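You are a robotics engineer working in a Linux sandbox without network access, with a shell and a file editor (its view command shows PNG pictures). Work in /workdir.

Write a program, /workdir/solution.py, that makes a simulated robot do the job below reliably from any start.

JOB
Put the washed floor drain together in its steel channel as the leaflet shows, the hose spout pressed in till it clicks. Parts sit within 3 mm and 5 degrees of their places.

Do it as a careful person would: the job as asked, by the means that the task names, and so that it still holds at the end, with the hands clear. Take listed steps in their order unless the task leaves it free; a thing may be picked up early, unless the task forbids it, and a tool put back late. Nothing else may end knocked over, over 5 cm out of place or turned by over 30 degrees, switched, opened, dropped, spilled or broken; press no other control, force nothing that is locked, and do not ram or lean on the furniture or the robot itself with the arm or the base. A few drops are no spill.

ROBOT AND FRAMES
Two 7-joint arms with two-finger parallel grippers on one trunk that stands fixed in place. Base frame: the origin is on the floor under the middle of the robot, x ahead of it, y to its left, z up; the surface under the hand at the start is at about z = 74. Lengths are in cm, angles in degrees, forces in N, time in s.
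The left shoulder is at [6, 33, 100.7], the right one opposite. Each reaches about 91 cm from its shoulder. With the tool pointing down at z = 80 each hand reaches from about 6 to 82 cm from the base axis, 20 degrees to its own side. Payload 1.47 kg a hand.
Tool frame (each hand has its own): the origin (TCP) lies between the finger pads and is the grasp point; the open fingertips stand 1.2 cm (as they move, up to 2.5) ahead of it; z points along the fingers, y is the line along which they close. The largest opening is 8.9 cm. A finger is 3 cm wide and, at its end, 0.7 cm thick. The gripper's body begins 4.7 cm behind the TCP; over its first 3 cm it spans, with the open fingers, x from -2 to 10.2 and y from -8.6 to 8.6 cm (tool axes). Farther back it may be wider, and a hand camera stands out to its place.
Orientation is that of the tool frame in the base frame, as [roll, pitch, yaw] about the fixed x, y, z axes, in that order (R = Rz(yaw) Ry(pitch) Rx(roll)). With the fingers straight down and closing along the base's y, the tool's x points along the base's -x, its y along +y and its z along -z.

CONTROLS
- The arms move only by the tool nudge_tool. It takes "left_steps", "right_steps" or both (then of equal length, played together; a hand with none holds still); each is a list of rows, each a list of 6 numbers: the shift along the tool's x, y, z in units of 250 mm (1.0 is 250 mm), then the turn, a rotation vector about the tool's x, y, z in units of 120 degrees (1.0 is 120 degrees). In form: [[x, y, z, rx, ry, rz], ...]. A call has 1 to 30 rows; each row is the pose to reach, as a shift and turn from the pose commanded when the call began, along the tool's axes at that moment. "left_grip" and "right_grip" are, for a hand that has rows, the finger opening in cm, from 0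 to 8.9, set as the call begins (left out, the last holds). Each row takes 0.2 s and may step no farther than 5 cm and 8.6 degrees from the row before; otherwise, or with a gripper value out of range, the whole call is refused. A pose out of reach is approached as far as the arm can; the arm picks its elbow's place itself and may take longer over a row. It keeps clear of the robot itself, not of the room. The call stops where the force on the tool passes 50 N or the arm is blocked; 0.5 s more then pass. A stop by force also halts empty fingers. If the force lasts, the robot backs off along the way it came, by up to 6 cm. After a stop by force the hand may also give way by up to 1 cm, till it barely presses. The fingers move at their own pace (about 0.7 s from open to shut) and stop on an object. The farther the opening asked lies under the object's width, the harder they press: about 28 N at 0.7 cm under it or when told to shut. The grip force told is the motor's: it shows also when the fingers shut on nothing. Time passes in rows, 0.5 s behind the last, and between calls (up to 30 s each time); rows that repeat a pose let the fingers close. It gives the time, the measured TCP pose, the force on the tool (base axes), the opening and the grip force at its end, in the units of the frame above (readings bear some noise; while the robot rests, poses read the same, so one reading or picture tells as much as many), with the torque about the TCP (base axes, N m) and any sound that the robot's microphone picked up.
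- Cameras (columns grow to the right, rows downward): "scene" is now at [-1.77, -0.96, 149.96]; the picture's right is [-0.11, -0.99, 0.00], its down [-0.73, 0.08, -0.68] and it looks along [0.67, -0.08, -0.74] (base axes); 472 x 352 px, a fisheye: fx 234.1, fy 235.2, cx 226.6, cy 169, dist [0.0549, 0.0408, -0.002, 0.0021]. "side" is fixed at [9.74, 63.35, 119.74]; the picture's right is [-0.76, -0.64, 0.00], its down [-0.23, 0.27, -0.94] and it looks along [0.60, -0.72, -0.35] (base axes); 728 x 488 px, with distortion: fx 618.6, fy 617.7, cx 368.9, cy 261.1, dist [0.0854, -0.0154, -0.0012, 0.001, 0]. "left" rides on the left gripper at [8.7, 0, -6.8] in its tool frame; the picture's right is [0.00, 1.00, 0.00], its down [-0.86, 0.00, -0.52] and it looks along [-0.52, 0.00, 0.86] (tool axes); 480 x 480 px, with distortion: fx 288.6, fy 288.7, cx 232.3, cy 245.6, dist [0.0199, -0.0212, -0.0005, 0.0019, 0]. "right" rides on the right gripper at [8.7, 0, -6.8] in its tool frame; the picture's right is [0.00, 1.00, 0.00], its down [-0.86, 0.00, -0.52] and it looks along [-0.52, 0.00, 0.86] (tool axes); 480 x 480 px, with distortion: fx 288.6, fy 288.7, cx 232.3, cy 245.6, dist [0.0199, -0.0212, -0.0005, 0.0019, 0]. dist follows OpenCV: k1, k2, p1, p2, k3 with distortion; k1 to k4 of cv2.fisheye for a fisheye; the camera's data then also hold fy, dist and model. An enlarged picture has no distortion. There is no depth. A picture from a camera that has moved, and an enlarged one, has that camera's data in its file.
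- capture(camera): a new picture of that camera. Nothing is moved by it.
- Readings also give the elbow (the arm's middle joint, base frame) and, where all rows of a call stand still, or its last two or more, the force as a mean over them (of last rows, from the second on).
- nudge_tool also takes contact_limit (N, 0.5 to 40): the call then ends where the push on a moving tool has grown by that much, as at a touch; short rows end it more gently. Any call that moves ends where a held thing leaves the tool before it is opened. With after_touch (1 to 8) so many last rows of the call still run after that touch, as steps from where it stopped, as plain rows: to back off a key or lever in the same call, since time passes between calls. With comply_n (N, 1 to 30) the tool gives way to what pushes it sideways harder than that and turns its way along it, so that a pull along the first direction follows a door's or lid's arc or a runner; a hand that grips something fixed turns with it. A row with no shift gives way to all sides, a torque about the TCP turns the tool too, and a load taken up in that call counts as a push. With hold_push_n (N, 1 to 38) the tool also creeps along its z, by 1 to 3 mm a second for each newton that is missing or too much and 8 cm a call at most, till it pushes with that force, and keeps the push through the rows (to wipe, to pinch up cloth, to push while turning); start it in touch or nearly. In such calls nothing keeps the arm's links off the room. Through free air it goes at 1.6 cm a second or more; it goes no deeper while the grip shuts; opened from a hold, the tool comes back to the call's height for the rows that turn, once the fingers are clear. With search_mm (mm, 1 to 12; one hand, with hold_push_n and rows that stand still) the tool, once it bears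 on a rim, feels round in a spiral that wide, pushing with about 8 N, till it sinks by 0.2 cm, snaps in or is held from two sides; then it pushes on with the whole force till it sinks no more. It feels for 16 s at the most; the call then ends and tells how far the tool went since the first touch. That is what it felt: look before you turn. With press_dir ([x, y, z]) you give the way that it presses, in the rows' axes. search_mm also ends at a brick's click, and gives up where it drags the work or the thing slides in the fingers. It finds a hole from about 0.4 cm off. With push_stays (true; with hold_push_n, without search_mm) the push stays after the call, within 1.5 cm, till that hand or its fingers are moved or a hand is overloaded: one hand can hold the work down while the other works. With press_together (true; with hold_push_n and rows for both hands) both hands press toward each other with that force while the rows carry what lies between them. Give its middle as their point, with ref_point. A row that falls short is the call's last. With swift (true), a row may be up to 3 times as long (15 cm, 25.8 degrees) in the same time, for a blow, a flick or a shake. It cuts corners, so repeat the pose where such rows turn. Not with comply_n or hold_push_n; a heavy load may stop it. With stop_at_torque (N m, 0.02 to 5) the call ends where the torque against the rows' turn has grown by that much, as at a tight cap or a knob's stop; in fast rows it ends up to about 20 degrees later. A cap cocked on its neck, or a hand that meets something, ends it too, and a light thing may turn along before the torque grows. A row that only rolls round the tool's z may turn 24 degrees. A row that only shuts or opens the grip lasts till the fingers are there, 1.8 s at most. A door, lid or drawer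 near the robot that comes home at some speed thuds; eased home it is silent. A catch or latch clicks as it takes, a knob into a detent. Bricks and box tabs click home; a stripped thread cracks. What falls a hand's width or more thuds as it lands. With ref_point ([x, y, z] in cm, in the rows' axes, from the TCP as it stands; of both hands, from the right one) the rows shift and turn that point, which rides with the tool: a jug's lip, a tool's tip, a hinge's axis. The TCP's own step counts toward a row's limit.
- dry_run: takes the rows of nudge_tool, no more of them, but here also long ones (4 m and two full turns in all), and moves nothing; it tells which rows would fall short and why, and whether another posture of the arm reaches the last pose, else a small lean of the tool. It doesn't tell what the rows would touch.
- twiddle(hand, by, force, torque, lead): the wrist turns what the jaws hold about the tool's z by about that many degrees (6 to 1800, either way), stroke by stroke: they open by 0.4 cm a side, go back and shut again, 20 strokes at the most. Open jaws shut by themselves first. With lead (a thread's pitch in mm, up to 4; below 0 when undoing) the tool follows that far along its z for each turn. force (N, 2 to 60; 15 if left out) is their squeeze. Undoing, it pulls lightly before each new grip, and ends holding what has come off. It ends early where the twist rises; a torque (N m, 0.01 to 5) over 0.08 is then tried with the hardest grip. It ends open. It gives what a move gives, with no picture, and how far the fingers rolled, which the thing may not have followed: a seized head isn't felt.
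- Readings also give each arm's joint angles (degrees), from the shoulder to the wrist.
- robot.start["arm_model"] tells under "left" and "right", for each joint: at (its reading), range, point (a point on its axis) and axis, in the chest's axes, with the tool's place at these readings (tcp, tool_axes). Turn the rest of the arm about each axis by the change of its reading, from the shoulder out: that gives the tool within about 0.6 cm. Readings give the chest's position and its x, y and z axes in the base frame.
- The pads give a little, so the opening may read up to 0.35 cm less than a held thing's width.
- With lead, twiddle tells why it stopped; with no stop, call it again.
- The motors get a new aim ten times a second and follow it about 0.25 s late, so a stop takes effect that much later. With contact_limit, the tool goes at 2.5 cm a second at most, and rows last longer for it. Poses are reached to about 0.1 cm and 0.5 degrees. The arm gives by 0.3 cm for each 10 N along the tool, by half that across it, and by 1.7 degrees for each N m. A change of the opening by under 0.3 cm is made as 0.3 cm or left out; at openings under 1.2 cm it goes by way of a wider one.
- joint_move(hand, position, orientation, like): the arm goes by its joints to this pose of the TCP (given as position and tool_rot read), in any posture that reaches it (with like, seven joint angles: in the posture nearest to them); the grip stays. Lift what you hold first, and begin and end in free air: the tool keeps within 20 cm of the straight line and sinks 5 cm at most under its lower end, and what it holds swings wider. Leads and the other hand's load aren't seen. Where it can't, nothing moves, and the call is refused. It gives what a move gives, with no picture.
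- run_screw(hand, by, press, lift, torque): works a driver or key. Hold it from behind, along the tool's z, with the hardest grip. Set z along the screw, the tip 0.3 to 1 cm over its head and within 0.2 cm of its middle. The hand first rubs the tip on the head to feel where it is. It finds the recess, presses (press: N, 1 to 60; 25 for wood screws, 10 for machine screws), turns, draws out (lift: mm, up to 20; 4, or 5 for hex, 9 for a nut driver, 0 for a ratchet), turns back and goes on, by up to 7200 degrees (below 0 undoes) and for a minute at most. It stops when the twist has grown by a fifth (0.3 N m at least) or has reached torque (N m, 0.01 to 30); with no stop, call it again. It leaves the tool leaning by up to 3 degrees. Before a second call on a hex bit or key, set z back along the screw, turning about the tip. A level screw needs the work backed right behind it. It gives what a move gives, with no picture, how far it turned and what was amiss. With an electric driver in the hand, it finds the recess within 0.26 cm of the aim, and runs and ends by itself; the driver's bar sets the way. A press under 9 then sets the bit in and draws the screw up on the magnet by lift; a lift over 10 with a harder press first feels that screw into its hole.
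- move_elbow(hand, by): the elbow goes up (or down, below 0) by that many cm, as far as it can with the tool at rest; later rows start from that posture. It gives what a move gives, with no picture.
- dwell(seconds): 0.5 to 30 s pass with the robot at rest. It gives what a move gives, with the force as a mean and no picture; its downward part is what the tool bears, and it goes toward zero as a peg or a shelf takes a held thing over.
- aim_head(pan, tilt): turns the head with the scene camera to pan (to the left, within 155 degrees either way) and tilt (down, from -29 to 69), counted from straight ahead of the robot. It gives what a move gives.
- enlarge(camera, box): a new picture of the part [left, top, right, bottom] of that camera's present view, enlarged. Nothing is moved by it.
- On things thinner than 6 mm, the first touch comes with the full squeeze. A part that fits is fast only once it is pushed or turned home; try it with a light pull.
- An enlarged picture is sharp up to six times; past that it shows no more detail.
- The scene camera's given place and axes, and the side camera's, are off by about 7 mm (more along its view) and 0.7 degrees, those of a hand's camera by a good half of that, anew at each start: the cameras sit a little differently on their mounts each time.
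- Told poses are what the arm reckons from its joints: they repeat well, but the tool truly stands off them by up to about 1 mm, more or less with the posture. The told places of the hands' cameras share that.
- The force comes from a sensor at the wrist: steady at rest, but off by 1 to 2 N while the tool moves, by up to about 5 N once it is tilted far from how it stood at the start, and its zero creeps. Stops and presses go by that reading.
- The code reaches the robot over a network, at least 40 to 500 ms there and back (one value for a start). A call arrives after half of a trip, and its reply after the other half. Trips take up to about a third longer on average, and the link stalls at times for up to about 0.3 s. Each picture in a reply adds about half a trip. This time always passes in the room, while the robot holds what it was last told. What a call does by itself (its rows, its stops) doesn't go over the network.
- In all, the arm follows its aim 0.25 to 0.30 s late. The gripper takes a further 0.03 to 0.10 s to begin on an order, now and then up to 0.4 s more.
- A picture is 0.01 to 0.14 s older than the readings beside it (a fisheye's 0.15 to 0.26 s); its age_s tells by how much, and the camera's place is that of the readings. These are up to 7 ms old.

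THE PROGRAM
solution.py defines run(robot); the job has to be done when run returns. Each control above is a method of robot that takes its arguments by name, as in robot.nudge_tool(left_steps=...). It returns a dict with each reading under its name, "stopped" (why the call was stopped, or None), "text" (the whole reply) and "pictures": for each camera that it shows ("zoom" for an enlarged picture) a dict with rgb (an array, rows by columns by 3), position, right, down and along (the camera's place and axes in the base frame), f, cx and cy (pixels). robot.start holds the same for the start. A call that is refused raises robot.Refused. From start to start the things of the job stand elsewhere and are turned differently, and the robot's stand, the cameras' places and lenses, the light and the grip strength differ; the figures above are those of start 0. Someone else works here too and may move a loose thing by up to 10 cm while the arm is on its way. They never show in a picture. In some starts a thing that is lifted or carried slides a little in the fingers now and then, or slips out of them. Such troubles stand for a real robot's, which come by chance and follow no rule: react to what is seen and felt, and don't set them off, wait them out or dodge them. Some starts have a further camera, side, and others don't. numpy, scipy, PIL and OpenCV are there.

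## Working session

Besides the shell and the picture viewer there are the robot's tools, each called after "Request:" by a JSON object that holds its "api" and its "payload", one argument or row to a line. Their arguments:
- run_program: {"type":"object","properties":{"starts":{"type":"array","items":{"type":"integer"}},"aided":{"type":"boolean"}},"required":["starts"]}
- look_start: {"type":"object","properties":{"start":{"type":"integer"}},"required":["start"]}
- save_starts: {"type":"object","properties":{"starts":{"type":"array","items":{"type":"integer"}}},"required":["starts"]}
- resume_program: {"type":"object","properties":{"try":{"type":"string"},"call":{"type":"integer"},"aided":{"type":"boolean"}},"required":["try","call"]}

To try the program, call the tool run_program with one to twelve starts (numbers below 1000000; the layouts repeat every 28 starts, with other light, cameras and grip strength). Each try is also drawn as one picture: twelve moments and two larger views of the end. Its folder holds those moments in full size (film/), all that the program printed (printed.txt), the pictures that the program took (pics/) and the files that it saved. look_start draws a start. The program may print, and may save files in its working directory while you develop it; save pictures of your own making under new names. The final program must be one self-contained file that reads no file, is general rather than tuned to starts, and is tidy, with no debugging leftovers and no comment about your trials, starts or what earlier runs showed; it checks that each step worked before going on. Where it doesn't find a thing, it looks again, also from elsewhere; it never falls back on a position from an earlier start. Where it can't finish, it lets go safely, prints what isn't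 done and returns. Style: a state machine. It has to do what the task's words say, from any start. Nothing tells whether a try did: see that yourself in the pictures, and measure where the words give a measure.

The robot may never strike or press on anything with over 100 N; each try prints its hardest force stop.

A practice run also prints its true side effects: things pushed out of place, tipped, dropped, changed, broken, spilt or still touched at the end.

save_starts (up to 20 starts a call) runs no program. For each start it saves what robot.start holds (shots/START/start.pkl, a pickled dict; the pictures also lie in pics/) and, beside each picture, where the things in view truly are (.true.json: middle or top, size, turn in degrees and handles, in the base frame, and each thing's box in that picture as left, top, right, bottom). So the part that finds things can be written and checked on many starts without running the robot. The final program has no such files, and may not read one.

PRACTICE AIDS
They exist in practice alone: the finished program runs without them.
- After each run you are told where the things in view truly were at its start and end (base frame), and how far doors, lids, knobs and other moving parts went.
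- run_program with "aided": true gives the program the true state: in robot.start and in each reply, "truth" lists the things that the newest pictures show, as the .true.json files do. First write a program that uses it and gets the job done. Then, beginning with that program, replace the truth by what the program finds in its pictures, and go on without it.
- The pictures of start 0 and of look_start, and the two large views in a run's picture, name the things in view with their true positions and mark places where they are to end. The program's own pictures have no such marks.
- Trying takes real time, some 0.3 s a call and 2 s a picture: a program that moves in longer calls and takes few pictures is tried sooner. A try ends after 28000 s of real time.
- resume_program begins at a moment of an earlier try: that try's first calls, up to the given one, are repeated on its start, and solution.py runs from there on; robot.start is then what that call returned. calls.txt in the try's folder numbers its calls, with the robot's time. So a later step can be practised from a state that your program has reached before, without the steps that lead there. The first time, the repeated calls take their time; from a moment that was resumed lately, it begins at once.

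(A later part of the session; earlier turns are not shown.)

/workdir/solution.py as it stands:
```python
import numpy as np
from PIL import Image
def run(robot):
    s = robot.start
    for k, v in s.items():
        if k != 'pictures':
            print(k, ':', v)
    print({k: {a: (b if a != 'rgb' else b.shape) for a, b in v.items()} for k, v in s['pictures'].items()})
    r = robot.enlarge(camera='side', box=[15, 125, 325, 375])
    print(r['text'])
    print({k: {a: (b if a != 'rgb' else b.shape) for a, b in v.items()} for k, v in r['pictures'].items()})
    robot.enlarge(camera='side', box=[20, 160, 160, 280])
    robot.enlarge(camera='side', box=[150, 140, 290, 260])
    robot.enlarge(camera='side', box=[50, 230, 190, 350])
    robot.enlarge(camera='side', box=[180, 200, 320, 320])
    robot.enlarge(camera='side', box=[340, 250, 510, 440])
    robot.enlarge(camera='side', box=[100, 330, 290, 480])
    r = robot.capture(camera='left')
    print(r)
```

View /workdir/pics/scenes.png

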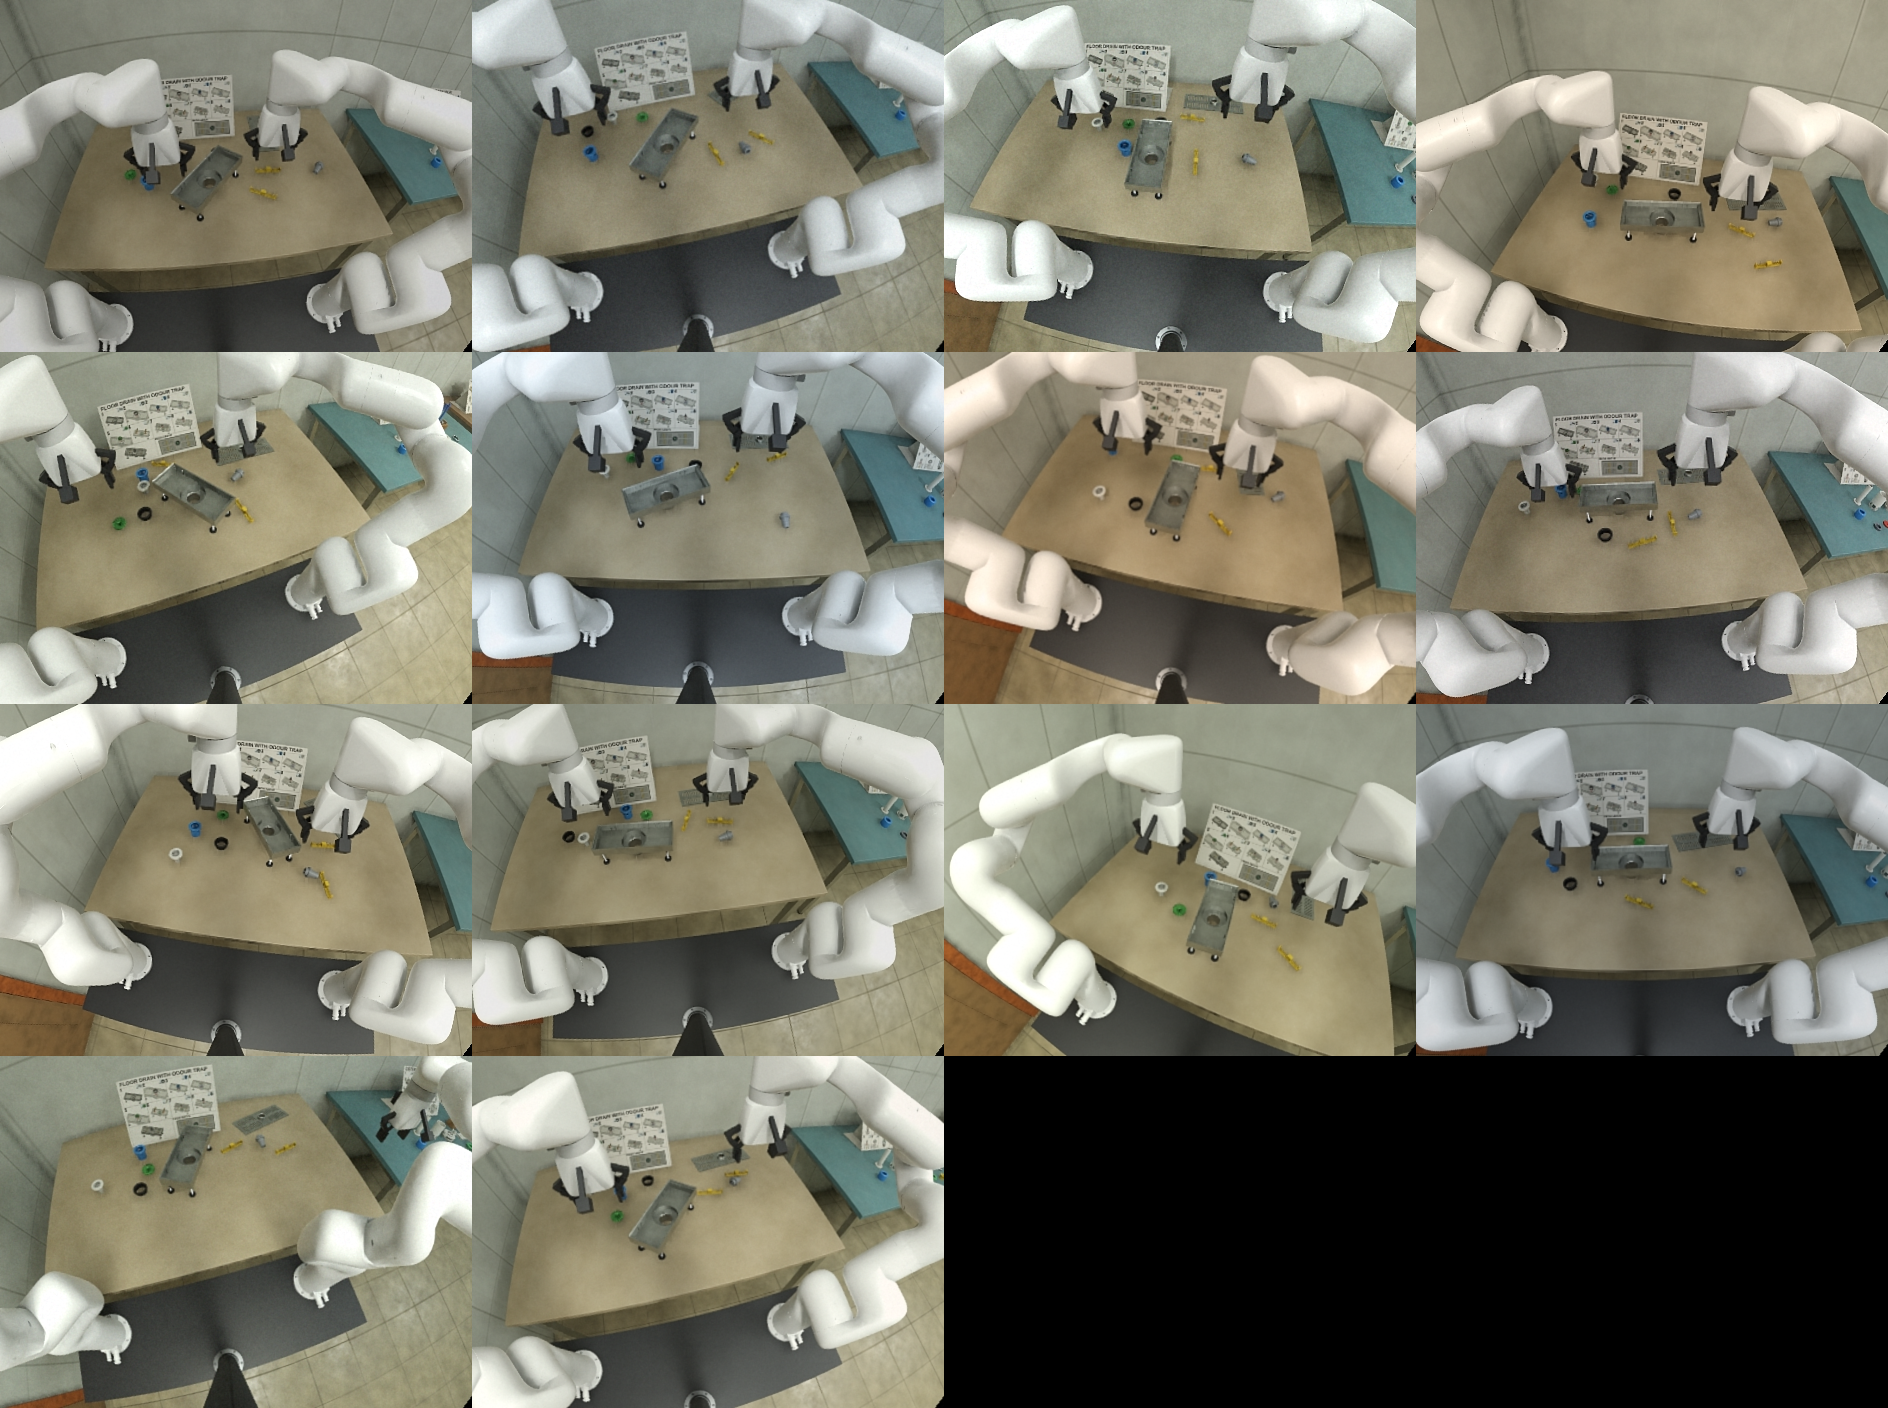

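```bash
mkdir -p /workdir/dev; cd /workdir
cat > dev/lib0.py <<'EOF'
import numpy as np, pickle
from scipy.spatial.transform import Rotation as Rot
def rz(a): return Rot.from_euler('z', a, degrees=True).as_matrix()
def ry(a): return Rot.from_euler('y', a, degrees=True).as_matrix()
def rx(a): return Rot.from_euler('x', a, degrees=True).as_matrix()
DOWN = np.diag([-1., 1., -1.])
def tool(yaw=0, lean=0):
    return rz(yaw) @ ry(-lean) @ DOWN
CAM_P = np.array([8.7, 0, -6.8])
class Bot:
    def __init__(s, robot):
        s.r = robot; s.last = robot.start; s.cmd = {}
        for h in ('left', 'right'): s.sync(h)
        s.truth = {}
        s.note(robot.start)
    def note(s, r):
        if 'left_position' in r: s.last = r
        for t in r.get('truth', []):
            s.truth[t['name'] + ('' if t['name'] != 'hair comb' else str(t['centre'][:2]))] = t
        return r
    def pose(s, h):
        return np.array(s.last[h + '_position']), Rot.from_euler('xyz', s.last[h + '_tool_rot'], degrees=True).as_matrix()
    def sync(s, h): s.cmd[h] = s.pose(h)
    def rows(s, h, p, R, step=4.5, turn=8):
        p0, R0 = s.cmd[h]
        d = R0.T @ (np.array(p) - p0); w = Rot.from_matrix(R0.T @ R).as_rotvec(degrees=True)
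        n = int(max(1, np.ceil(np.linalg.norm(d) / step), np.ceil(np.linalg.norm(w) / turn)))
        return [list(d * k / n / 25) + list(w * k / n / 120) for k in range(1, n + 1)]
    def move(s, h, p, R=None, grip=None, step=4.5, turn=8, **kw):
        if R is None: R = s.cmd[h][1]
        while True:
            rows = s.rows(h, p, R, step, turn)
            a = {h + '_steps': rows[:30]}
            if grip is not None: a[h + '_grip'] = grip
            r = s.note(s.r.nudge_tool(**a, **kw))
            if r['stopped']:
                print('stopped', r['stopped']); s.sync(h); return r
            if len(rows) <= 30:
                s.cmd[h] = (np.array(p, float), R)
                e = np.linalg.norm(s.pose(h)[0] - p)
                if e > 0.5 and not kw: print('short', e, r['text'][:300]); s.sync(h)
                return r
            p0, R0 = s.cmd[h]; l = np.array(rows[29])
            s.cmd[h] = (p0 + R0 @ l[:3] * 25, R0 @ Rot.from_rotvec(l[3:] * 120, degrees=True).as_matrix())
    def dry(s, h, p, R):
        return s.r.dry_run(**{h + '_steps': s.rows(h, p, R)[:30]})
    def look(s, h, target, yaw, lean, dist, half=None):
        R = tool(yaw, lean)
        al = R @ np.array([-0.5164, 0, 0.8563])
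        p = np.array(target) - al * dist - R @ CAM_P
        r = s.move(h, p, R)
        if half:
            k = 288.6 * half / dist
            r = s.note(s.r.enlarge(camera=h, box=[int(232 - k), int(245 - k), int(232 + k), int(245 + k)]))
        return r
EOF
cat > dev/e1.py <<'EOF'
def run(robot):
    b = Bot(robot)
    T = dict(b.truth)
    r = b.move('right', [30, -45, 108], tool(0, 0))
    print(r['text']); print(r.keys(), r['pictures'].keys())
    for p, R in [([89, -29, 76], tool(0, 0)), ([89, -29, 76], tool(0, 35)), ([80, -29, 76], tool(0, 0))]:
        r = b.dry('right', p, R); print({k: v for k, v in r.items() if k != 'pictures'})
    c = np.array(T['drain channel']['centre'])
    b.look('left', c + [0, 0, 4], -39, -31, 32, 17)
    b.look('left', c + [0, 0, 2], -39, -31, 22, 7)
    b.look('left', c + [0, 0, 2], -39, 0, 24, 7)
    b.look('left', c + [0, 0, 2], 51, 0, 28, 16)
    u = np.array([np.cos(np.radians(141)), np.sin(np.radians(141)), 0])
    b.look('left', c + [0, 0, 3] + u * 10, 51, 0, 24, 7)
    b.look('left', c + [0, 0, 4] + u * 10, 51, -31, 20, 7)
    b.move('left', [45, 20, 100], tool(0, 0))
    for n in ('odour trap', 'hair basket', 'dip tube', 'drain seal'):
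        c = np.array(T[n]['centre'])
        if n != 'drain seal':
            b.look('left', c, 0, -20, 20, 4.5)
            b.look('left', c, 0, 25, 20, 4.5)
        else:
            b.move('left', [60, 10, 100], tool(0, 0))
            b.look('left', c, 0, -10, 24, 4.5)
    b.move('left', [35, 40, 105], tool(0, 0))
    for n in T:
        c = np.array(T[n]['centre'])
        if n.startswith('hair comb[50'):
            b.look('right', c, -28, -31, 20, 7)
            b.look('right', c, -28, 25, 20, 7)
        if n == 'hose spout':
            b.look('right', c, 0, -31, 20, 4.5)
            b.look('right', c, 45, 10, 20, 4.5)
            b.look('right', c, -45, 20, 20, 4.5)
    c = np.array(T['drain grate']['centre'])
    b.move('right', [60, -35, 100], tool(0, 0))
    b.look('right', c, 0, 0, 32, 15)
    b.look('right', c, 0, 25, 22, 4)
    b.look('right', [95, 10, 86], 30, 30, 45, 24)
EOF
cat dev/lib0.py dev/e1.py > solution.py
```

```text
(no output)
```

Request:
{"api": "run_program", "payload": {
  "starts": [0],
  "aided": true
}}

```text
start 0: the program ran to its end; ended at 63 s after 50 calls; force stops 0; side effects: none; picture: runs/003_start0/film.png
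truly, at the start (base frame, cm): drain channel middle [55.0, -0.3, 79.3], turned 141.0 degrees; drain seal middle [75.3, -4.8, 75.2], turned -83.0 degrees; odour trap middle [59.4, 25.2, 76.7], turned -47.0 degrees; dip tube middle [76.5, 21.2, 76.4], turned 9.0 degrees; hair basket middle [66.4, 34.6, 75.4], turned -97.0 degrees; hair comb middle [50.9, -21.4, 75.1], turned -28.0 degrees; hair comb middle [62.9, -26.1, 75.1], turned -4.0 degrees; drain grate middle [89.7, -29.2, 75.0], turned 1.0 degrees; hose spout middle [60.8, -49.0, 75.8], turned 135.0 degrees
truly, at the end (base frame, cm): drain channel middle [55.0, -0.3, 79.3], turned 141.0 degrees; drain seal middle [75.3, -4.8, 75.2], turned -83.0 degrees; odour trap middle [59.4, 25.2, 76.7], turned -47.0 degrees; dip tube middle [76.5, 21.2, 76.4], turned 9.0 degrees; hair basket middle [66.4, 34.6, 75.4], turned -97.0 degrees; hair comb middle [50.9, -21.4, 75.1], turned -28.0 degrees; hair comb middle [62.9, -26.1, 75.1], turned -4.0 degrees; drain grate middle [89.7, -29.2, 75.0], turned 1.0 degrees; hose spout middle [60.8, -49.0, 75.8], turned 135.0 degrees; floor drain leaflet middle [97.7, 6.3, 87.3], turned -90.0 degrees
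75.0], 'size': [29.0, 11.0, 2.0], 'yaw': 1.0, 'tilt': 0, 'foot_top_z': [74.0, 76.0]}, {'name': 'hose spout', 'centre': [60.8, -49.0, 75.8], 'size': [4.2, 4.2, 5.7], 'yaw': 135.0, 'tilt': 104, 'foot_top_z': [73.1, 78.5]}]}
short 7.846491392909843 clock: 5.3
left_position: [51.49, 1.55, 105.44]
left_tool_rot: [177.7, -21.3, 154.0]
left_contact_force: [-0.1, 0.2, 0.1]
left_moment: [-0.04, -0.03, 0.01]
left_width: 8.88
left_grip_force: 0.0
left_joint angles: [36.3, 53.6, -10.6, 19.8, 9.0, 128.3, -173.8]
left_elbow: [28.09, 18.01, 113.89]
left h
short 14.396149965280246 clock: 6.5
left_position: [51.58, 1.51, 105.12]
left_tool_rot: [177.7, -21.5, 153.5]
left_contact_force: [-0.2, -0.1, -0.1]
left_moment: [0.0, -0.03, 0.0]
left_width: 8.88
left_grip_force: 0.1
left_joint angles: [36.6, 53.0, -10.7, 21.6, 8.8, 127.4, -174.5]
left_elbow: [27.91, 18.0, 114.2]
left hand
short 6.206982384576758 clock: 29.9
left_position: [73.6, 24.95, 86.0]
left_tool_rot: [180.0, -7.9, -179.6]
left_contact_force: [0.0, -0.2, 0.0]
left_moment: [0.03, 0.01, -0.01]
left_width: 8.88
left_grip_force: 0.0
left_joint angles: [0.7, 70.3, 26.7, 25.0, -23.4, 94.9, -167.9]
left_elbow: [35.11, 30.29, 106.18]
left hand
short 12.185989682149376 clock: 35.5
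left_position: [66.6, 3.01, 95.04]
left_tool_rot: [-180.0, -4.6, 180.0]
left_contact_force: [-0.2, 0.2, 0.2]
left_moment: [-0.02, -0.04, -0.01]
left_width: 8.88
left_grip_force: 0.1
left_joint angles: [21.0, 65.8, 29.8, 18.3, -24.9, 102.0, -149.5]
left_elbow: [31.78, 20.3, 108.48]
left h
short 2.0921754815382685 clock: 49.3
left_position: [35.04, 40.01, 105.05]
left_tool_rot: [-180.0, -0.3, -179.9]
left_contact_force: [0.1, 0.0, -0.2]
left_moment: [0.01, 0.02, 0.0]
left_width: 8.88
left_grip_force: 0.0
left_joint angles: [23.1, -40.5, -26.0, 133.9, -16.6, 84.2, -175.4]
left_elbow: [-7.31, 41.2, 126.0]
right
short 4.172017424758837 clock: 51.9
left_position: [35.04, 40.01, 105.05]
left_tool_rot: [-180.0, -0.3, -179.9]
left_contact_force: [0.3, 0.0, -0.2]
left_moment: [0.0, 0.05, 0.0]
left_width: 8.88
left_grip_force: 0.1
left_joint angles: [23.1, -40.5, -26.0, 133.9, -16.6, 84.2, -175.4]
left_elbow: [-7.31, 41.2, 126.0]
right_
short 7.455820920596206 clock: 58.7
left_position: [35.02, 39.98, 105.07]
left_tool_rot: [-180.0, -0.3, -179.9]
left_contact_force: [0.1, 0.1, -0.3]
left_moment: [-0.01, 0.01, 0.0]
left_width: 8.88
left_grip_force: 0.0
left_joint angles: [23.1, -40.6, -26.0, 133.9, -16.6, 84.2, -175.3]
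left_elbow: [-7.31, 41.2, 126.0]
righ
```

```bash
cd /workdir; sed -n 17,26p runs/003_start0/printed.txt | cut -c1-900; ls runs/003_start0/pics/*.png | xargs -n1 basename | tr '\n' ' '
cat > dev/sheet.py <<'EOF'
import sys, glob
from PIL import Image, ImageDraw
def sheet(files, out, cols=4, size=480):
    rows=(len(files)+cols-1)//cols
    W=Image.new('RGB',(size*cols,size*rows))
    for i,f in enumerate(files):
        im=Image.open(f).convert('RGB'); k=size/max(im.size); im=im.resize((int(im.width*k),int(im.height*k)),Image.LANCZOS)
        ImageDraw.Draw(im).text((3,3),f.split('/')[-1],fill=(255,0,255))
        W.paste(im,((i%cols)*size,(i//cols)*size))
    W.save(out)
if __name__=='__main__':
    sheet(sys.argv[4:], sys.argv[1], int(sys.argv[2]), int(sys.argv[3]))
EOF
python3 dev/sheet.py pics/s.png 5 400 runs/003_start0/pics/*zoom.png
```

```text
right_elbow: [-6.29, -55.91, 115.21]
right joints allow a turn about the tool's z of: [360.0, -60.0]
chest position: [0.01, 0.01, 100.69]
chest axes: [[1.0, 0.0, 0.0], [0.0, 1.0, 0.0], [0.0, 0.0, 1.0]]
head pan, tilt: [-6.5, 47.5]
dict_keys(['stopped', 'text', 'clock', 'left_position', 'left_tool_rot', 'left_contact_force', 'left_moment', 'left_width', 'left_grip_force', 'left_joint angles', 'left_elbow', 'right_position', 'right_tool_rot', 'right_contact_force', 'right_moment', 'right_width', 'right_grip_force', 'right_joint angles', 'right_elbow', "right joints allow a turn about the tool's z of", 'chest position', 'chest axes', 'head pan, tilt', 'truth', 'pictures']) dict_keys([])
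{'stopped': None, 'text': 'right hand would fall short: row 14, 15, 16 (row 14: the arm is stretched; short by 4.2 cm and 0.0 degrees; no clear posture reaches the last pose from here)', 'right hand would fall short': 'row 14, 15, 16 (row 14: the arm is stretched; short by 4.2 cm and 0.0 degrees; no clear posture reaches the last pose from here)', 'truth': [{'name': 'drain channel', 'centre': [55.0, -0.3, 79.3], 'size': [30.0, 12.0, 10.7], 'yaw': 141.0, 'tilt': 0, 'foot_top_z': [74.0, 84.7]}, {'name': 'drain seal', 'centre': [75.3, -4.8, 75.2], 'size': [5.8, 5.8, 2.4], 'yaw': -83.0, 'tilt': 0, 'foot_top_z': [74.0, 76.4]}, {'name': 'odour trap', 'centre': [59.4, 25.2, 76.7], 'size': [5.4, 5.4, 5.3], 'yaw': -47.0, 'tilt': 0, 'foot_top_z': [74.0, 79.3]}, {'name': 'dip tube', 'centre': [76.5, 21.2, 76.4], 'size': [5.2, 5.2, 4.8], 'yaw': 9.0, 'tilt': 0, 'foot_top_z': [74.0, 78.8]}, {'name': '
{'stopped': None, 'text': 'every row is in reach', 'every row is in reach': '', 'truth': [{'name': 'drain channel', 'centre': [55.0, -0.3, 79.3], 'size': [30.0, 12.0, 10.7], 'yaw': 141.0, 'tilt': 0, 'foot_top_z': [74.0, 84.7]}, {'name': 'drain seal', 'centre': [75.3, -4.8, 75.2], 'size': [5.8, 5.8, 2.4], 'yaw': -83.0, 'tilt': 0, 'foot_top_z': [74.0, 76.4]}, {'name': 'odour trap', 'centre': [59.4, 25.2, 76.7], 'size': [5.4, 5.4, 5.3], 'yaw': -47.0, 'tilt': 0, 'foot_top_z': [74.0, 79.3]}, {'name': 'dip tube', 'centre': [76.5, 21.2, 76.4], 'size': [5.2, 5.2, 4.8], 'yaw': 9.0, 'tilt': 0, 'foot_top_z': [74.0, 78.8]}, {'name': 'hair basket', 'centre': [66.4, 34.6, 75.4], 'size': [5.4, 5.4, 2.7], 'yaw': -97.0, 'tilt': 0, 'foot_top_z': [74.0, 76.7]}, {'name': 'hair comb', 'centre': [50.9, -21.4, 75.1], 'size': [1.4, 11.1, 2.3], 'yaw': -28.0, 'tilt': 0, 'foot_top_z': [74.0, 76.3]}, {'name': 'hair
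{'stopped': None, 'text': 'right hand would fall short: row 14 (row 14: the arm is stretched; short by 2.2 cm and 0.0 degrees; no clear posture reaches the last pose from here; it does with the tool turned by [21.0, -21.0, 0.0] degrees about the base axes)', 'right hand would fall short': 'row 14 (row 14: the arm is stretched; short by 2.2 cm and 0.0 degrees; no clear posture reaches the last pose from here; it does with the tool turned by [21.0, -21.0, 0.0] degrees about the base axes)', 'truth': [{'name': 'drain channel', 'centre': [55.0, -0.3, 79.3], 'size': [30.0, 12.0, 10.7], 'yaw': 141.0, 'tilt': 0, 'foot_top_z': [74.0, 84.7]}, {'name': 'drain seal', 'centre': [75.3, -4.8, 75.2], 'size': [5.8, 5.8, 2.4], 'yaw': -83.0, 'tilt': 0, 'foot_top_z': [74.0, 76.4]}, {'name': 'odour trap', 'centre': [59.4, 25.2, 76.7], 'size': [5.4, 5.4, 5.3], 'yaw': -47.0, 'tilt': 0, 'foot_top_z': [74.0, 79
short 7.846491392909843 clock: 5.3
000_left.png 000_right.png 000_scene.png 000_side.png 007_zoom.png 009_zoom.png 011_zoom.png 014_zoom.png 016_zoom.png 018_zoom.png 022_zoom.png 024_zoom.png 027_zoom.png 029_zoom.png 031_zoom.png 034_zoom.png 037_zoom.png 041_zoom.png 044_zoom.png 046_zoom.png 049_zoom.png 051_zoom.png 055_zoom.png 057_zoom.png 059_zoom.png 
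```

View /workdir/pics/s.png

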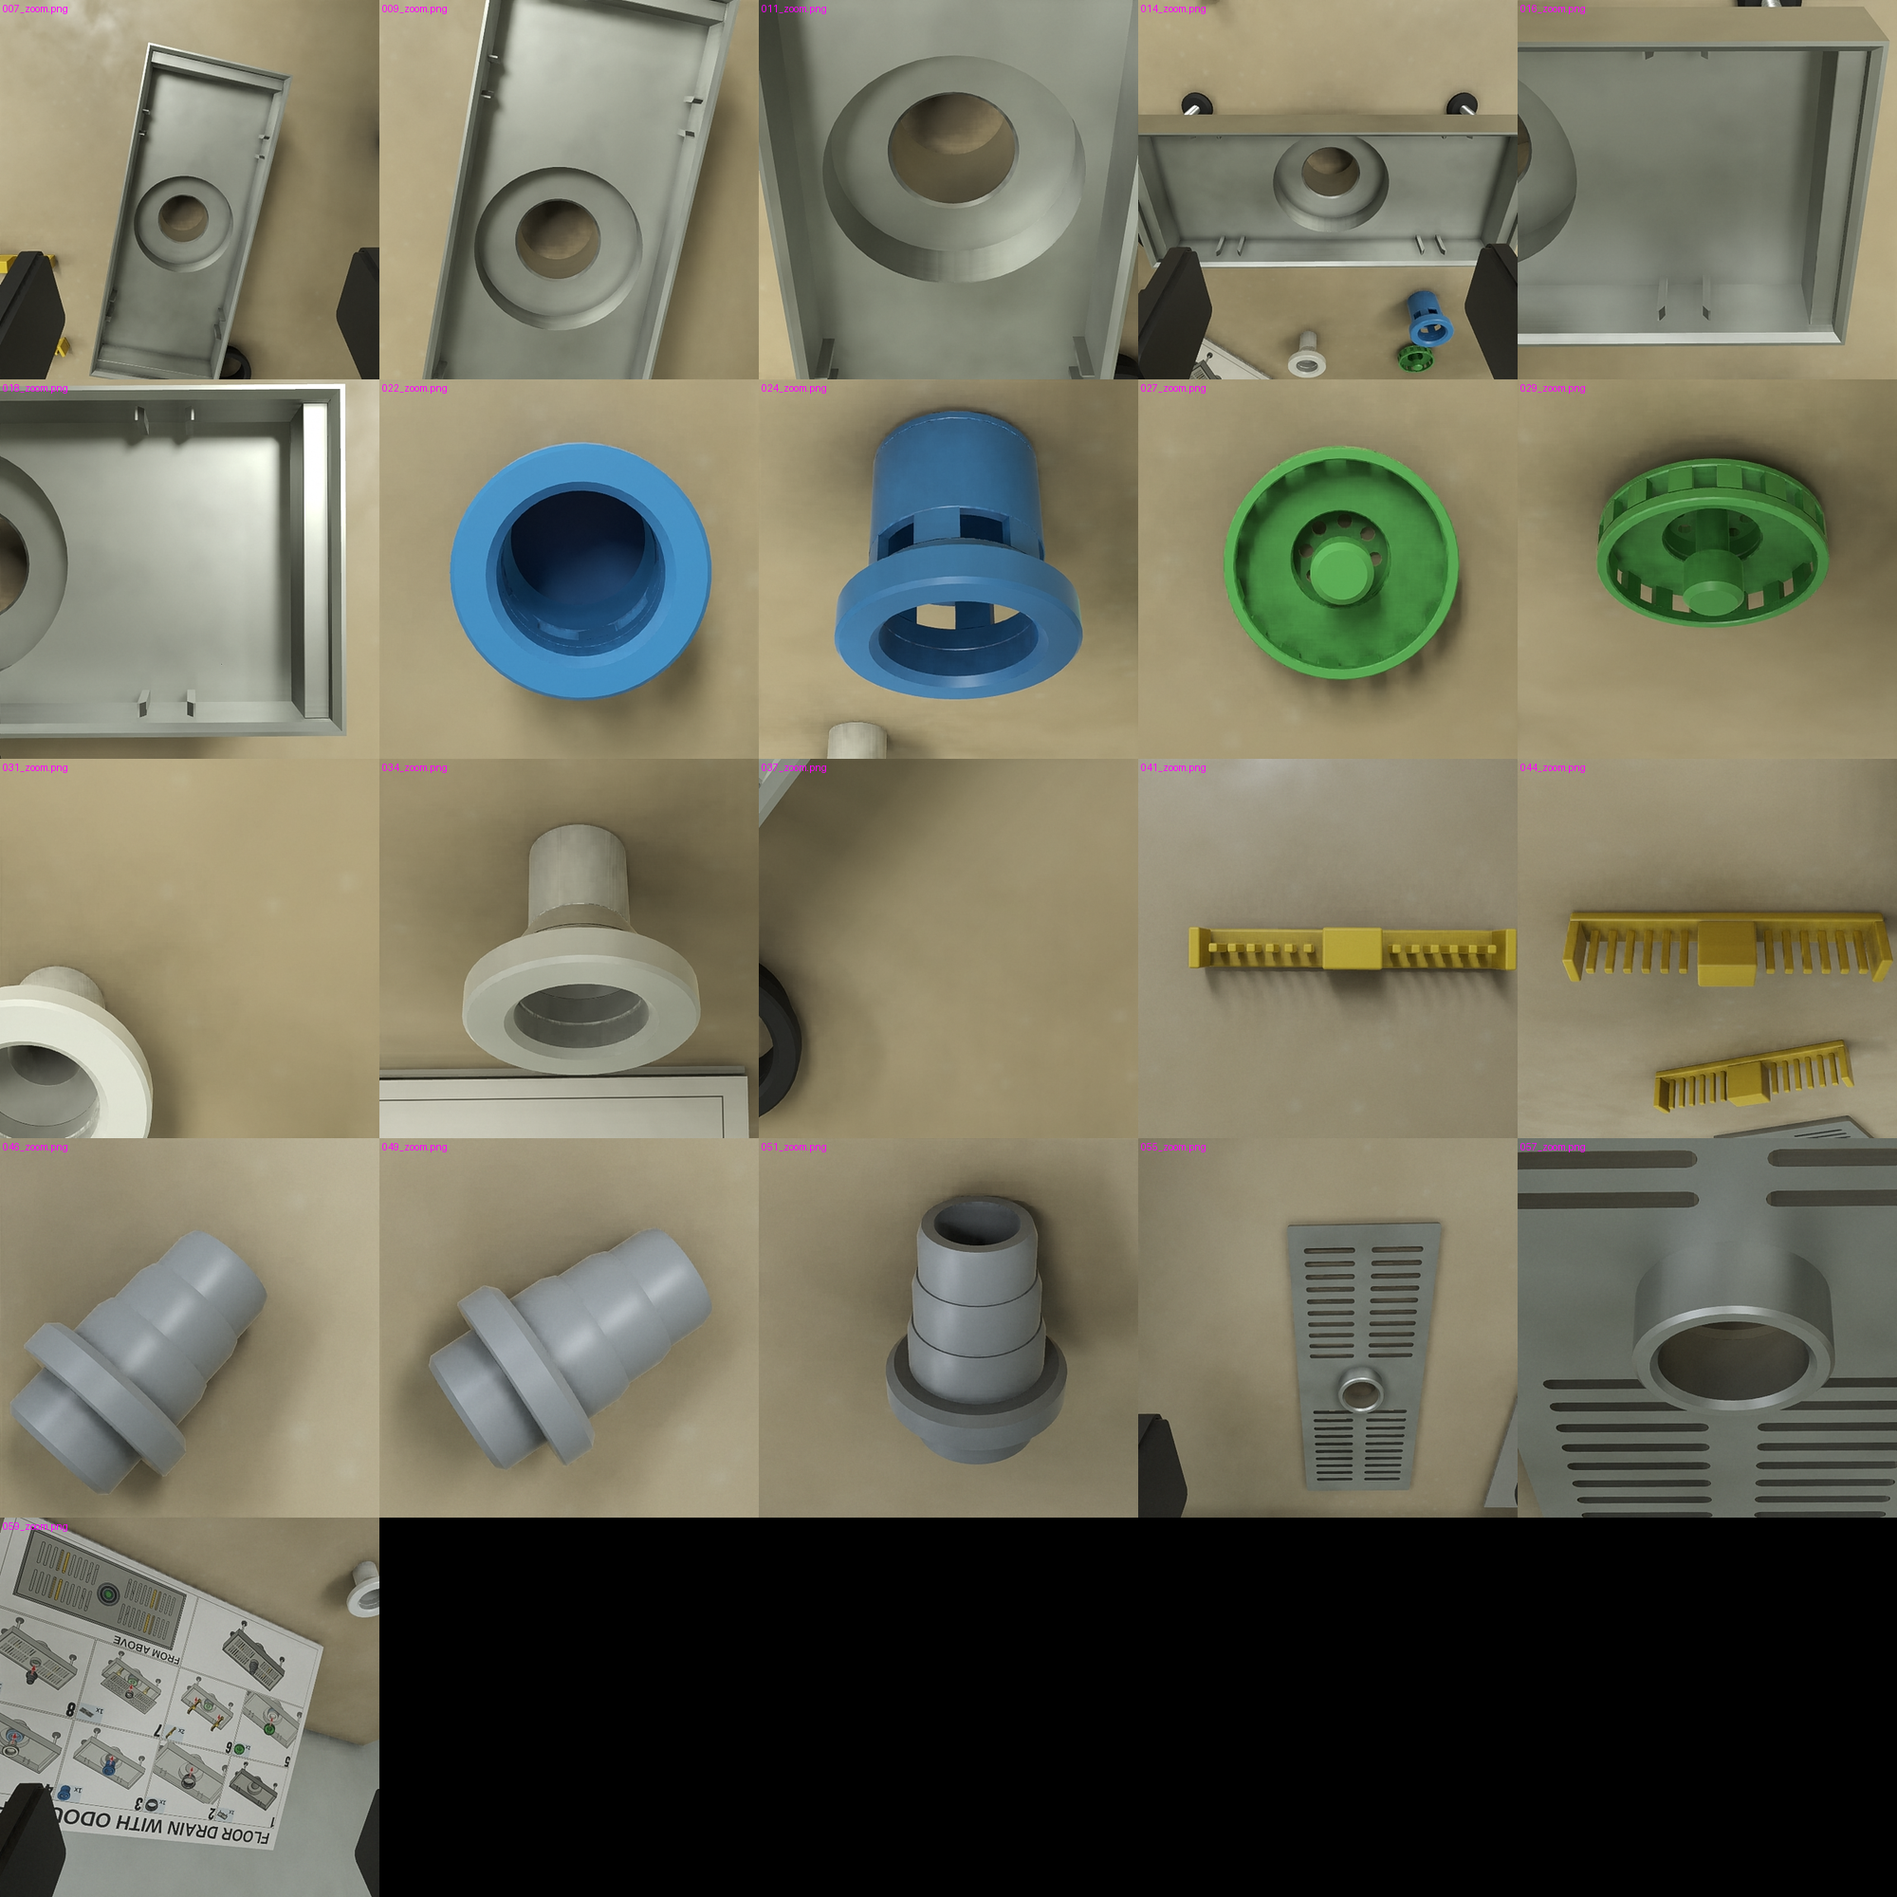

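```bash
cd /workdir; cat runs/003_start0/pics/022_zoom.json; echo; cat runs/002_start0/pics/006_zoom.json; echo; python3 -c "
from PIL import Image; print(Image.open('runs/003_start0/pics/022_zoom.png').size)"; grep -a -E "stretched|limit|reach|short|allow" runs/003_start0/printed.txt | cut -c1-200 | head -20; head -30 runs/003_start0/calls.txt | tr '\n' ';'
python3 - <<'EOF'
import pickle, numpy as np
from scipy.spatial.transform import Rotation as Rot
np.set_printoptions(precision=3, suppress=True)
for s in (0,3,12):
  st=pickle.load(open(f'/workdir/shots/{s}/start.pkl','rb'))
  for h in ('left','right'):
    m=st['arm_model'][h]
    P=np.array(m['point']); A=np.array(m['axis']); q=np.array(m['at'])
    tcp=np.array(m['tcp']); R=np.array(m['tool_axes'])
    # undo to zero posture
    for i in range(7):
        Q=Rot.from_rotvec(-A[i]*np.radians(q[i])).as_matrix()
        for j in range(i+1,7):
            P[j]=P[i]+Q@(P[j]-P[i]); A[j]=Q@A[j]
        tcp=P[i]+Q@(tcp-P[i]); R=(Q@R.T).T
    if s==0: print(h); print(np.c_[P,A]); print(R)
    print(s,h,tcp,q)
EOF
```

```text
{"position": [55.52, 25.32, 96.33], "right": [-0.0031, 1.0, 0.0017], "down": [0.9817, 0.0027, 0.1902], "along": [0.1902, 0.0023, -0.9817], "f": 1074.3, "cx": 243.2, "cy": 244.0, "age_s": 0.032}
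{"position": [9.74, 63.35, 119.74], "right": [-0.7648, -0.6443, 0.0], "down": [-0.2255, 0.2677, -0.9367], "along": [0.6035, -0.7164, -0.3501], "f": 1587.0, "cx": 220.9, "cy": 28.4, "age_s": 0.017}
(480, 480)
right joints allow a turn about the tool's z of: [360.0, -60.0]
dict_keys(['stopped', 'text', 'clock', 'left_position', 'left_tool_rot', 'left_contact_force', 'left_moment', 'left_width', 'left_grip_force', 'left_joint angles', 'left_elbow', 'right_position', 'rig
{'stopped': None, 'text': 'right hand would fall short: row 14, 15, 16 (row 14: the arm is stretched; short by 4.2 cm and 0.0 degrees; no clear posture reaches the last pose from here)', 'right hand w
{'stopped': None, 'text': 'every row is in reach', 'every row is in reach': '', 'truth': [{'name': 'drain channel', 'centre': [55.0, -0.3, 79.3], 'size': [30.0, 12.0, 10.7], 'yaw': 141.0, 'tilt': 0, '
{'stopped': None, 'text': 'right hand would fall short: row 14 (row 14: the arm is stretched; short by 2.2 cm and 0.0 degrees; no clear posture reaches the last pose from here; it does with the tool t
short 7.846491392909843 clock: 5.3
short 14.396149965280246 clock: 6.5
short 6.206982384576758 clock: 29.9
short 12.185989682149376 clock: 35.5
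short 2.0921754815382685 clock: 49.3
short 4.172017424758837 clock: 51.9
short 7.455820920596206 clock: 58.7
1 2.8 s nudge_tool;2 2.9 s dry_run;3 3.1 s dry_run;4 3.2 s dry_run;5 5.3 s nudge_tool;6 5.4 s enlarge;7 6.5 s nudge_tool;8 6.6 s enlarge;9 8.5 s nudge_tool;10 8.6 s enlarge;11 11.8 s nudge_tool;12 11.9 s enlarge;13 13.3 s nudge_tool;14 13.5 s enlarge;15 15.8 s nudge_tool;16 16.0 s enlarge;17 19.2 s nudge_tool;18 20.9 s nudge_tool;19 21.0 s enlarge;20 23.2 s nudge_tool;21 23.4 s enlarge;22 25.5 s nudge_tool;23 25.6 s enlarge;24 27.6 s nudge_tool;25 27.7 s enlarge;26 29.9 s nudge_tool;27 30.1 s enlarge;28 31.9 s nudge_tool;29 32.0 s enlarge;30 33.8 s nudge_tool;left
[[ 6.    33.     0.     0.     0.    -1.   ]
 [ 6.    33.     0.     0.     1.     0.   ]
 [ 6.    32.999 29.303 -0.    -0.    -1.   ]
 [11.248 32.997 29.304  0.     1.    -0.   ]
 [ 3.504 33.    63.558  0.    -0.    -1.   ]
 [ 3.504 33.    63.558  0.     1.    -0.   ]
 [-4.097 33.    73.252  0.    -0.    -1.   ]]
[[-1.  0. -0.]
 [-0. -1.  0.]
 [-0.  0.  1.]]
0 left [-4.096 33.003 88.232] [  63.9   -19.86  -24.02  118.59   -8.1    79.81 -137.33]
right
[[  6.    -33.      0.      0.      0.      1.   ]
 [  6.    -33.      0.     -0.      1.      0.   ]
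 [  6.004 -32.999  29.302   0.      0.      1.   ]
 [ 11.25  -32.998  29.297  -0.      1.     -0.   ]
 [  3.498 -32.998  63.548   0.     -0.      1.   ]
 [  3.498 -32.998  63.548  -0.      1.     -0.   ]
 [ -4.098 -33.004  73.256   0.     -0.      1.   ]]
[[-1. -0.  0.]
 [ 0. -1. -0.]
 [ 0. -0.  1.]]
0 right [ -4.096 -33.009  88.236] [  83.35  -29.48  -49.02  119.28  -22.06   81.72 -138.35]
3 left [-4.087 33.007 88.225] [  85.88  -34.26  -47.9   114.5   -24.81   89.85 -136.46]
3 right [ -4.109 -33.003  88.221] [  58.35  -21.49  -19.84  114.13   -7.03   86.21 -139.46]
12 left [-4.091 33.002 88.222] [-40.53 -15.18   3.2  114.04   0.84  81.11 142.43]
12 right [ -4.1   -32.997  88.229] [-29.74 -15.97 -16.58 115.08  -4.56  80.29 135.08]
```

```bash
cd /workdir
cat > dev/lib1.py <<'EOF'
class Kin:
    def __init__(s, start, h):
        m = start['arm_model'][h]
        s.at = np.array(m['at']); s.P = np.array(m['point']) + start['chest position']; s.A = np.array(m['axis'])
        s.A /= np.linalg.norm(s.A, axis=1)[:, None]
        s.tcp = np.array(m['tcp']) + start['chest position']; s.R = np.array(m['tool_axes']).T; s.rng = np.array(m['range'])
        s.sg = s.A[0, 2]
    def fk(s, q):
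        Q = np.eye(3); t = np.zeros(3); P = []; A = []
        Rs = Rot.from_rotvec(s.A * np.radians(q - s.at)[:, None]).as_matrix()
        for i in range(7):
            P.append(Q @ s.P[i] + t); A.append(Q @ s.A[i])
            t = t + Q @ (s.P[i] - Rs[i] @ s.P[i]); Q = Q @ Rs[i]
        return Q @ s.tcp + t, Q @ s.R, np.array(P), np.array(A)
    def ik(s, p, R):
        d = p - s.P[0]; a = np.degrees(np.arctan2(d[1], d[0]))
        x = R[:, 0]; y = R[:, 1]
        rel = (np.degrees(np.arctan2(y[1], y[0])) + 90 - a + 180) % 360 - 180
        q = np.array([a * s.sg, 20, 0, 80, 0, 70, -rel * s.sg])
        for it in range(100):
            t, Q, P, A = s.fk(q)
            e = np.r_[p - t, 25 * Rot.from_matrix(R @ Q.T).as_rotvec()]
            if np.linalg.norm(e) < 0.01: return q
            J = np.r_[np.cross(A, t - P).T, 25 * A.T]
            dq = np.degrees(J.T @ np.linalg.solve(J @ J.T + 4 * np.eye(6), e))
            q = np.clip(q + dq * min(1, 20 / np.abs(dq).max()), s.rng[:, 0] + 8, s.rng[:, 1] - 8)
            q[3] = max(q[3], 30)
        return None
def far(h, p, rel=0, lean=0):
    a = np.degrees(np.arctan2(p[1] - (33 if h == 'left' else -33), p[0] - 6))
    return tool(a + 180 + rel, -lean)
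def jmove(b, h, p, R):
    q = Kin(b.r.start, h).ik(np.array(p, float), R)
    if q is None:
        print('no ik', h, np.round(p, 1)); return False
    try:
        r = b.note(b.r.joint_move(hand=h, position=[float(v) for v in p], orientation=[float(v) for v in Rot.from_matrix(R).as_euler('xyz', degrees=True)], like=[float(v) for v in q]))
    except b.r.Refused as e:
        print('refused', e); return False
    b.sync(h)
    print('jm', r['clock'], r['stopped'], np.round(b.pose(h)[0] - p, 2), np.round(q), r[h + '_joint angles'])
    return True
LOG = []
def shot(b, h, box, tag):
    r = b.note(b.r.enlarge(camera=h, box=[int(v) for v in box]))
    LOG.append(dict(tag=tag, hand=h, pic=r['pictures']['zoom'], state={k: v for k, v in b.last.items() if k.startswith(('left', 'right'))}, truth=r.get('truth')))
    pickle.dump(LOG, open('log.pkl', 'wb'))
def jlook(b, h, target, rel, lean, dist, half, tag, off=0):
    R = far(h, target, rel, lean)
    a = np.radians(31.1 + off)
    p = np.array(target) - R @ np.array([-np.sin(a), 0, np.cos(a)]) * dist - R @ CAM_P
    if jmove(b, h, p, R):
        b.note(b.r.dwell(seconds=0.5))
        k = 288.6 * half / dist; cy = 245 + 288.6 * np.tan(np.radians(off))
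        shot(b, h, [232 - k, cy - k, 232 + k, cy + k], tag)
EOF
cat > dev/e2.py <<'EOF'
def run(robot):
    b = Bot(robot)
    T = dict(b.truth)
    for h, y in (('right', -45), ('left', 45)):
        p = [35, y, 108]; jmove(b, h, p, far(h, p, 0, 20))
    r = robot.aim_head(pan=0, tilt=50)
    r = robot.capture(camera='scene')
    r = robot.enlarge(camera='scene', box=[110, 80, 350, 260])
    c = np.array(T['drain channel']['centre'])
    yaw = T['drain channel']['yaw']
    u = np.array([np.cos(np.radians(yaw)), np.sin(np.radians(yaw)), 0])
    h = 'left'
    for rel, lean, d, half, off in [(0, 31, 30, 17, 0), (90, 20, 30, 17, 0), (-90, 20, 30, 17, 0), (0, 60, 30, 17, 0), (45, 0, 30, 17, 0), (-45, 0, 30, 17, 0), (-140, 0, 30, 17, 0), (140, 0, 30, 17, 0)]:
        jlook(b, h, c + [0, 0, 4], rel, lean, d, half, 'channel')
    for rel, lean in [(0, 31), (0, 60), (-140, 0), (90, 10)]:
        jlook(b, h, c + [0, 0, 1], rel, lean, 22, 6, 'channel')
        jlook(b, h, c + [0, 0, 4] + 10 * u, rel, lean, 22, 7, 'channel')
    for n in ('odour trap', 'hair basket', 'dip tube', 'drain seal'):
        t = np.array(T[n]['centre'])
        jmove(b, h, [50, 25, 105], far(h, [50, 25], 0, 20))
        for rel, lean, off in [(0, 31, 0), (0, 65, -10), (-160, -20, 0), (60, 20, 0)]:
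            jlook(b, h, t, rel, lean, 21, 4.2, n, off)
    jmove(b, h, [35, 45, 108], far(h, [35, 45], 0, 20))
    h = 'right'
    for n in T:
        t = np.array(T[n]['centre'])
        if n in ('hose spout', 'drain grate') or 'comb' in n:
            jmove(b, h, [50, -30, 105], far(h, [50, -30], 0, 20))
            for rel, lean, off in [(0, 35, 0), (0, 65, -10), (-160, -20, 0), (70, 20, 0)]:
                jlook(b, h, t, rel, lean, 24 if 'grate' in n else 20, {'hose spout': 4.2, 'drain grate': 16}.get(n, 6.5), n, off)
                if 'grate' in n: shot(b, h, [232 - 45, 245 - 45 + 5 * off, 232 + 45, 245 + 45 + 5 * off], n)
    jmove(b, h, [50, -30, 105], far(h, [50, -30], 0, 20))
    for rel, lean in [(0, 31), (90, 20), (-90, 20), (0, 60)]:
        jlook(b, h, c + [0, 0, 4], rel, lean, 30, 17, 'channel')
    jmove(b, 'right', [35, -45, 108], far(h, [35, -45], 0, 20))
    g = np.array([38, 0, 100.])
    jmove(b, 'left', g, tool(180, 0))
    R = rz(90) @ np.array([[np.sin(1.02), 0, np.cos(1.02)], [0, -1, 0], [np.cos(1.02), 0, -np.sin(1.02)]]) 
    for yaw in (0, 90):
        jmove(b, 'left', g, tool(180 + yaw, 0))
        R = tool(270, -115)
        p = g + [0, 0, 4] - R @ np.array([-0.5164, 0, 0.8563]) * 32 - R @ CAM_P
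        jmove(b, 'right', p, R)
        shot(b, 'right', [0, 0, 480, 480], 'gripper')
        for w in (8.9, 5.8, 3.5, 1.4, 0):
            b.note(robot.nudge_tool(left_steps=[[0] * 6] * 5, left_grip=w))
            print(w, b.last['left_width'], b.last['left_grip_force'])
            shot(b, 'right', [132, 145, 332, 345], 'gripper')
            if yaw == 0: shot(b, 'left', [0, 0, 480, 480], 'own')
        b.note(robot.nudge_tool(left_steps=[[0] * 6] * 5, left_grip=8.9))
EOF
cat dev/lib0.py dev/lib1.py dev/e2.py > solution.py
```

```text
(no output)
```

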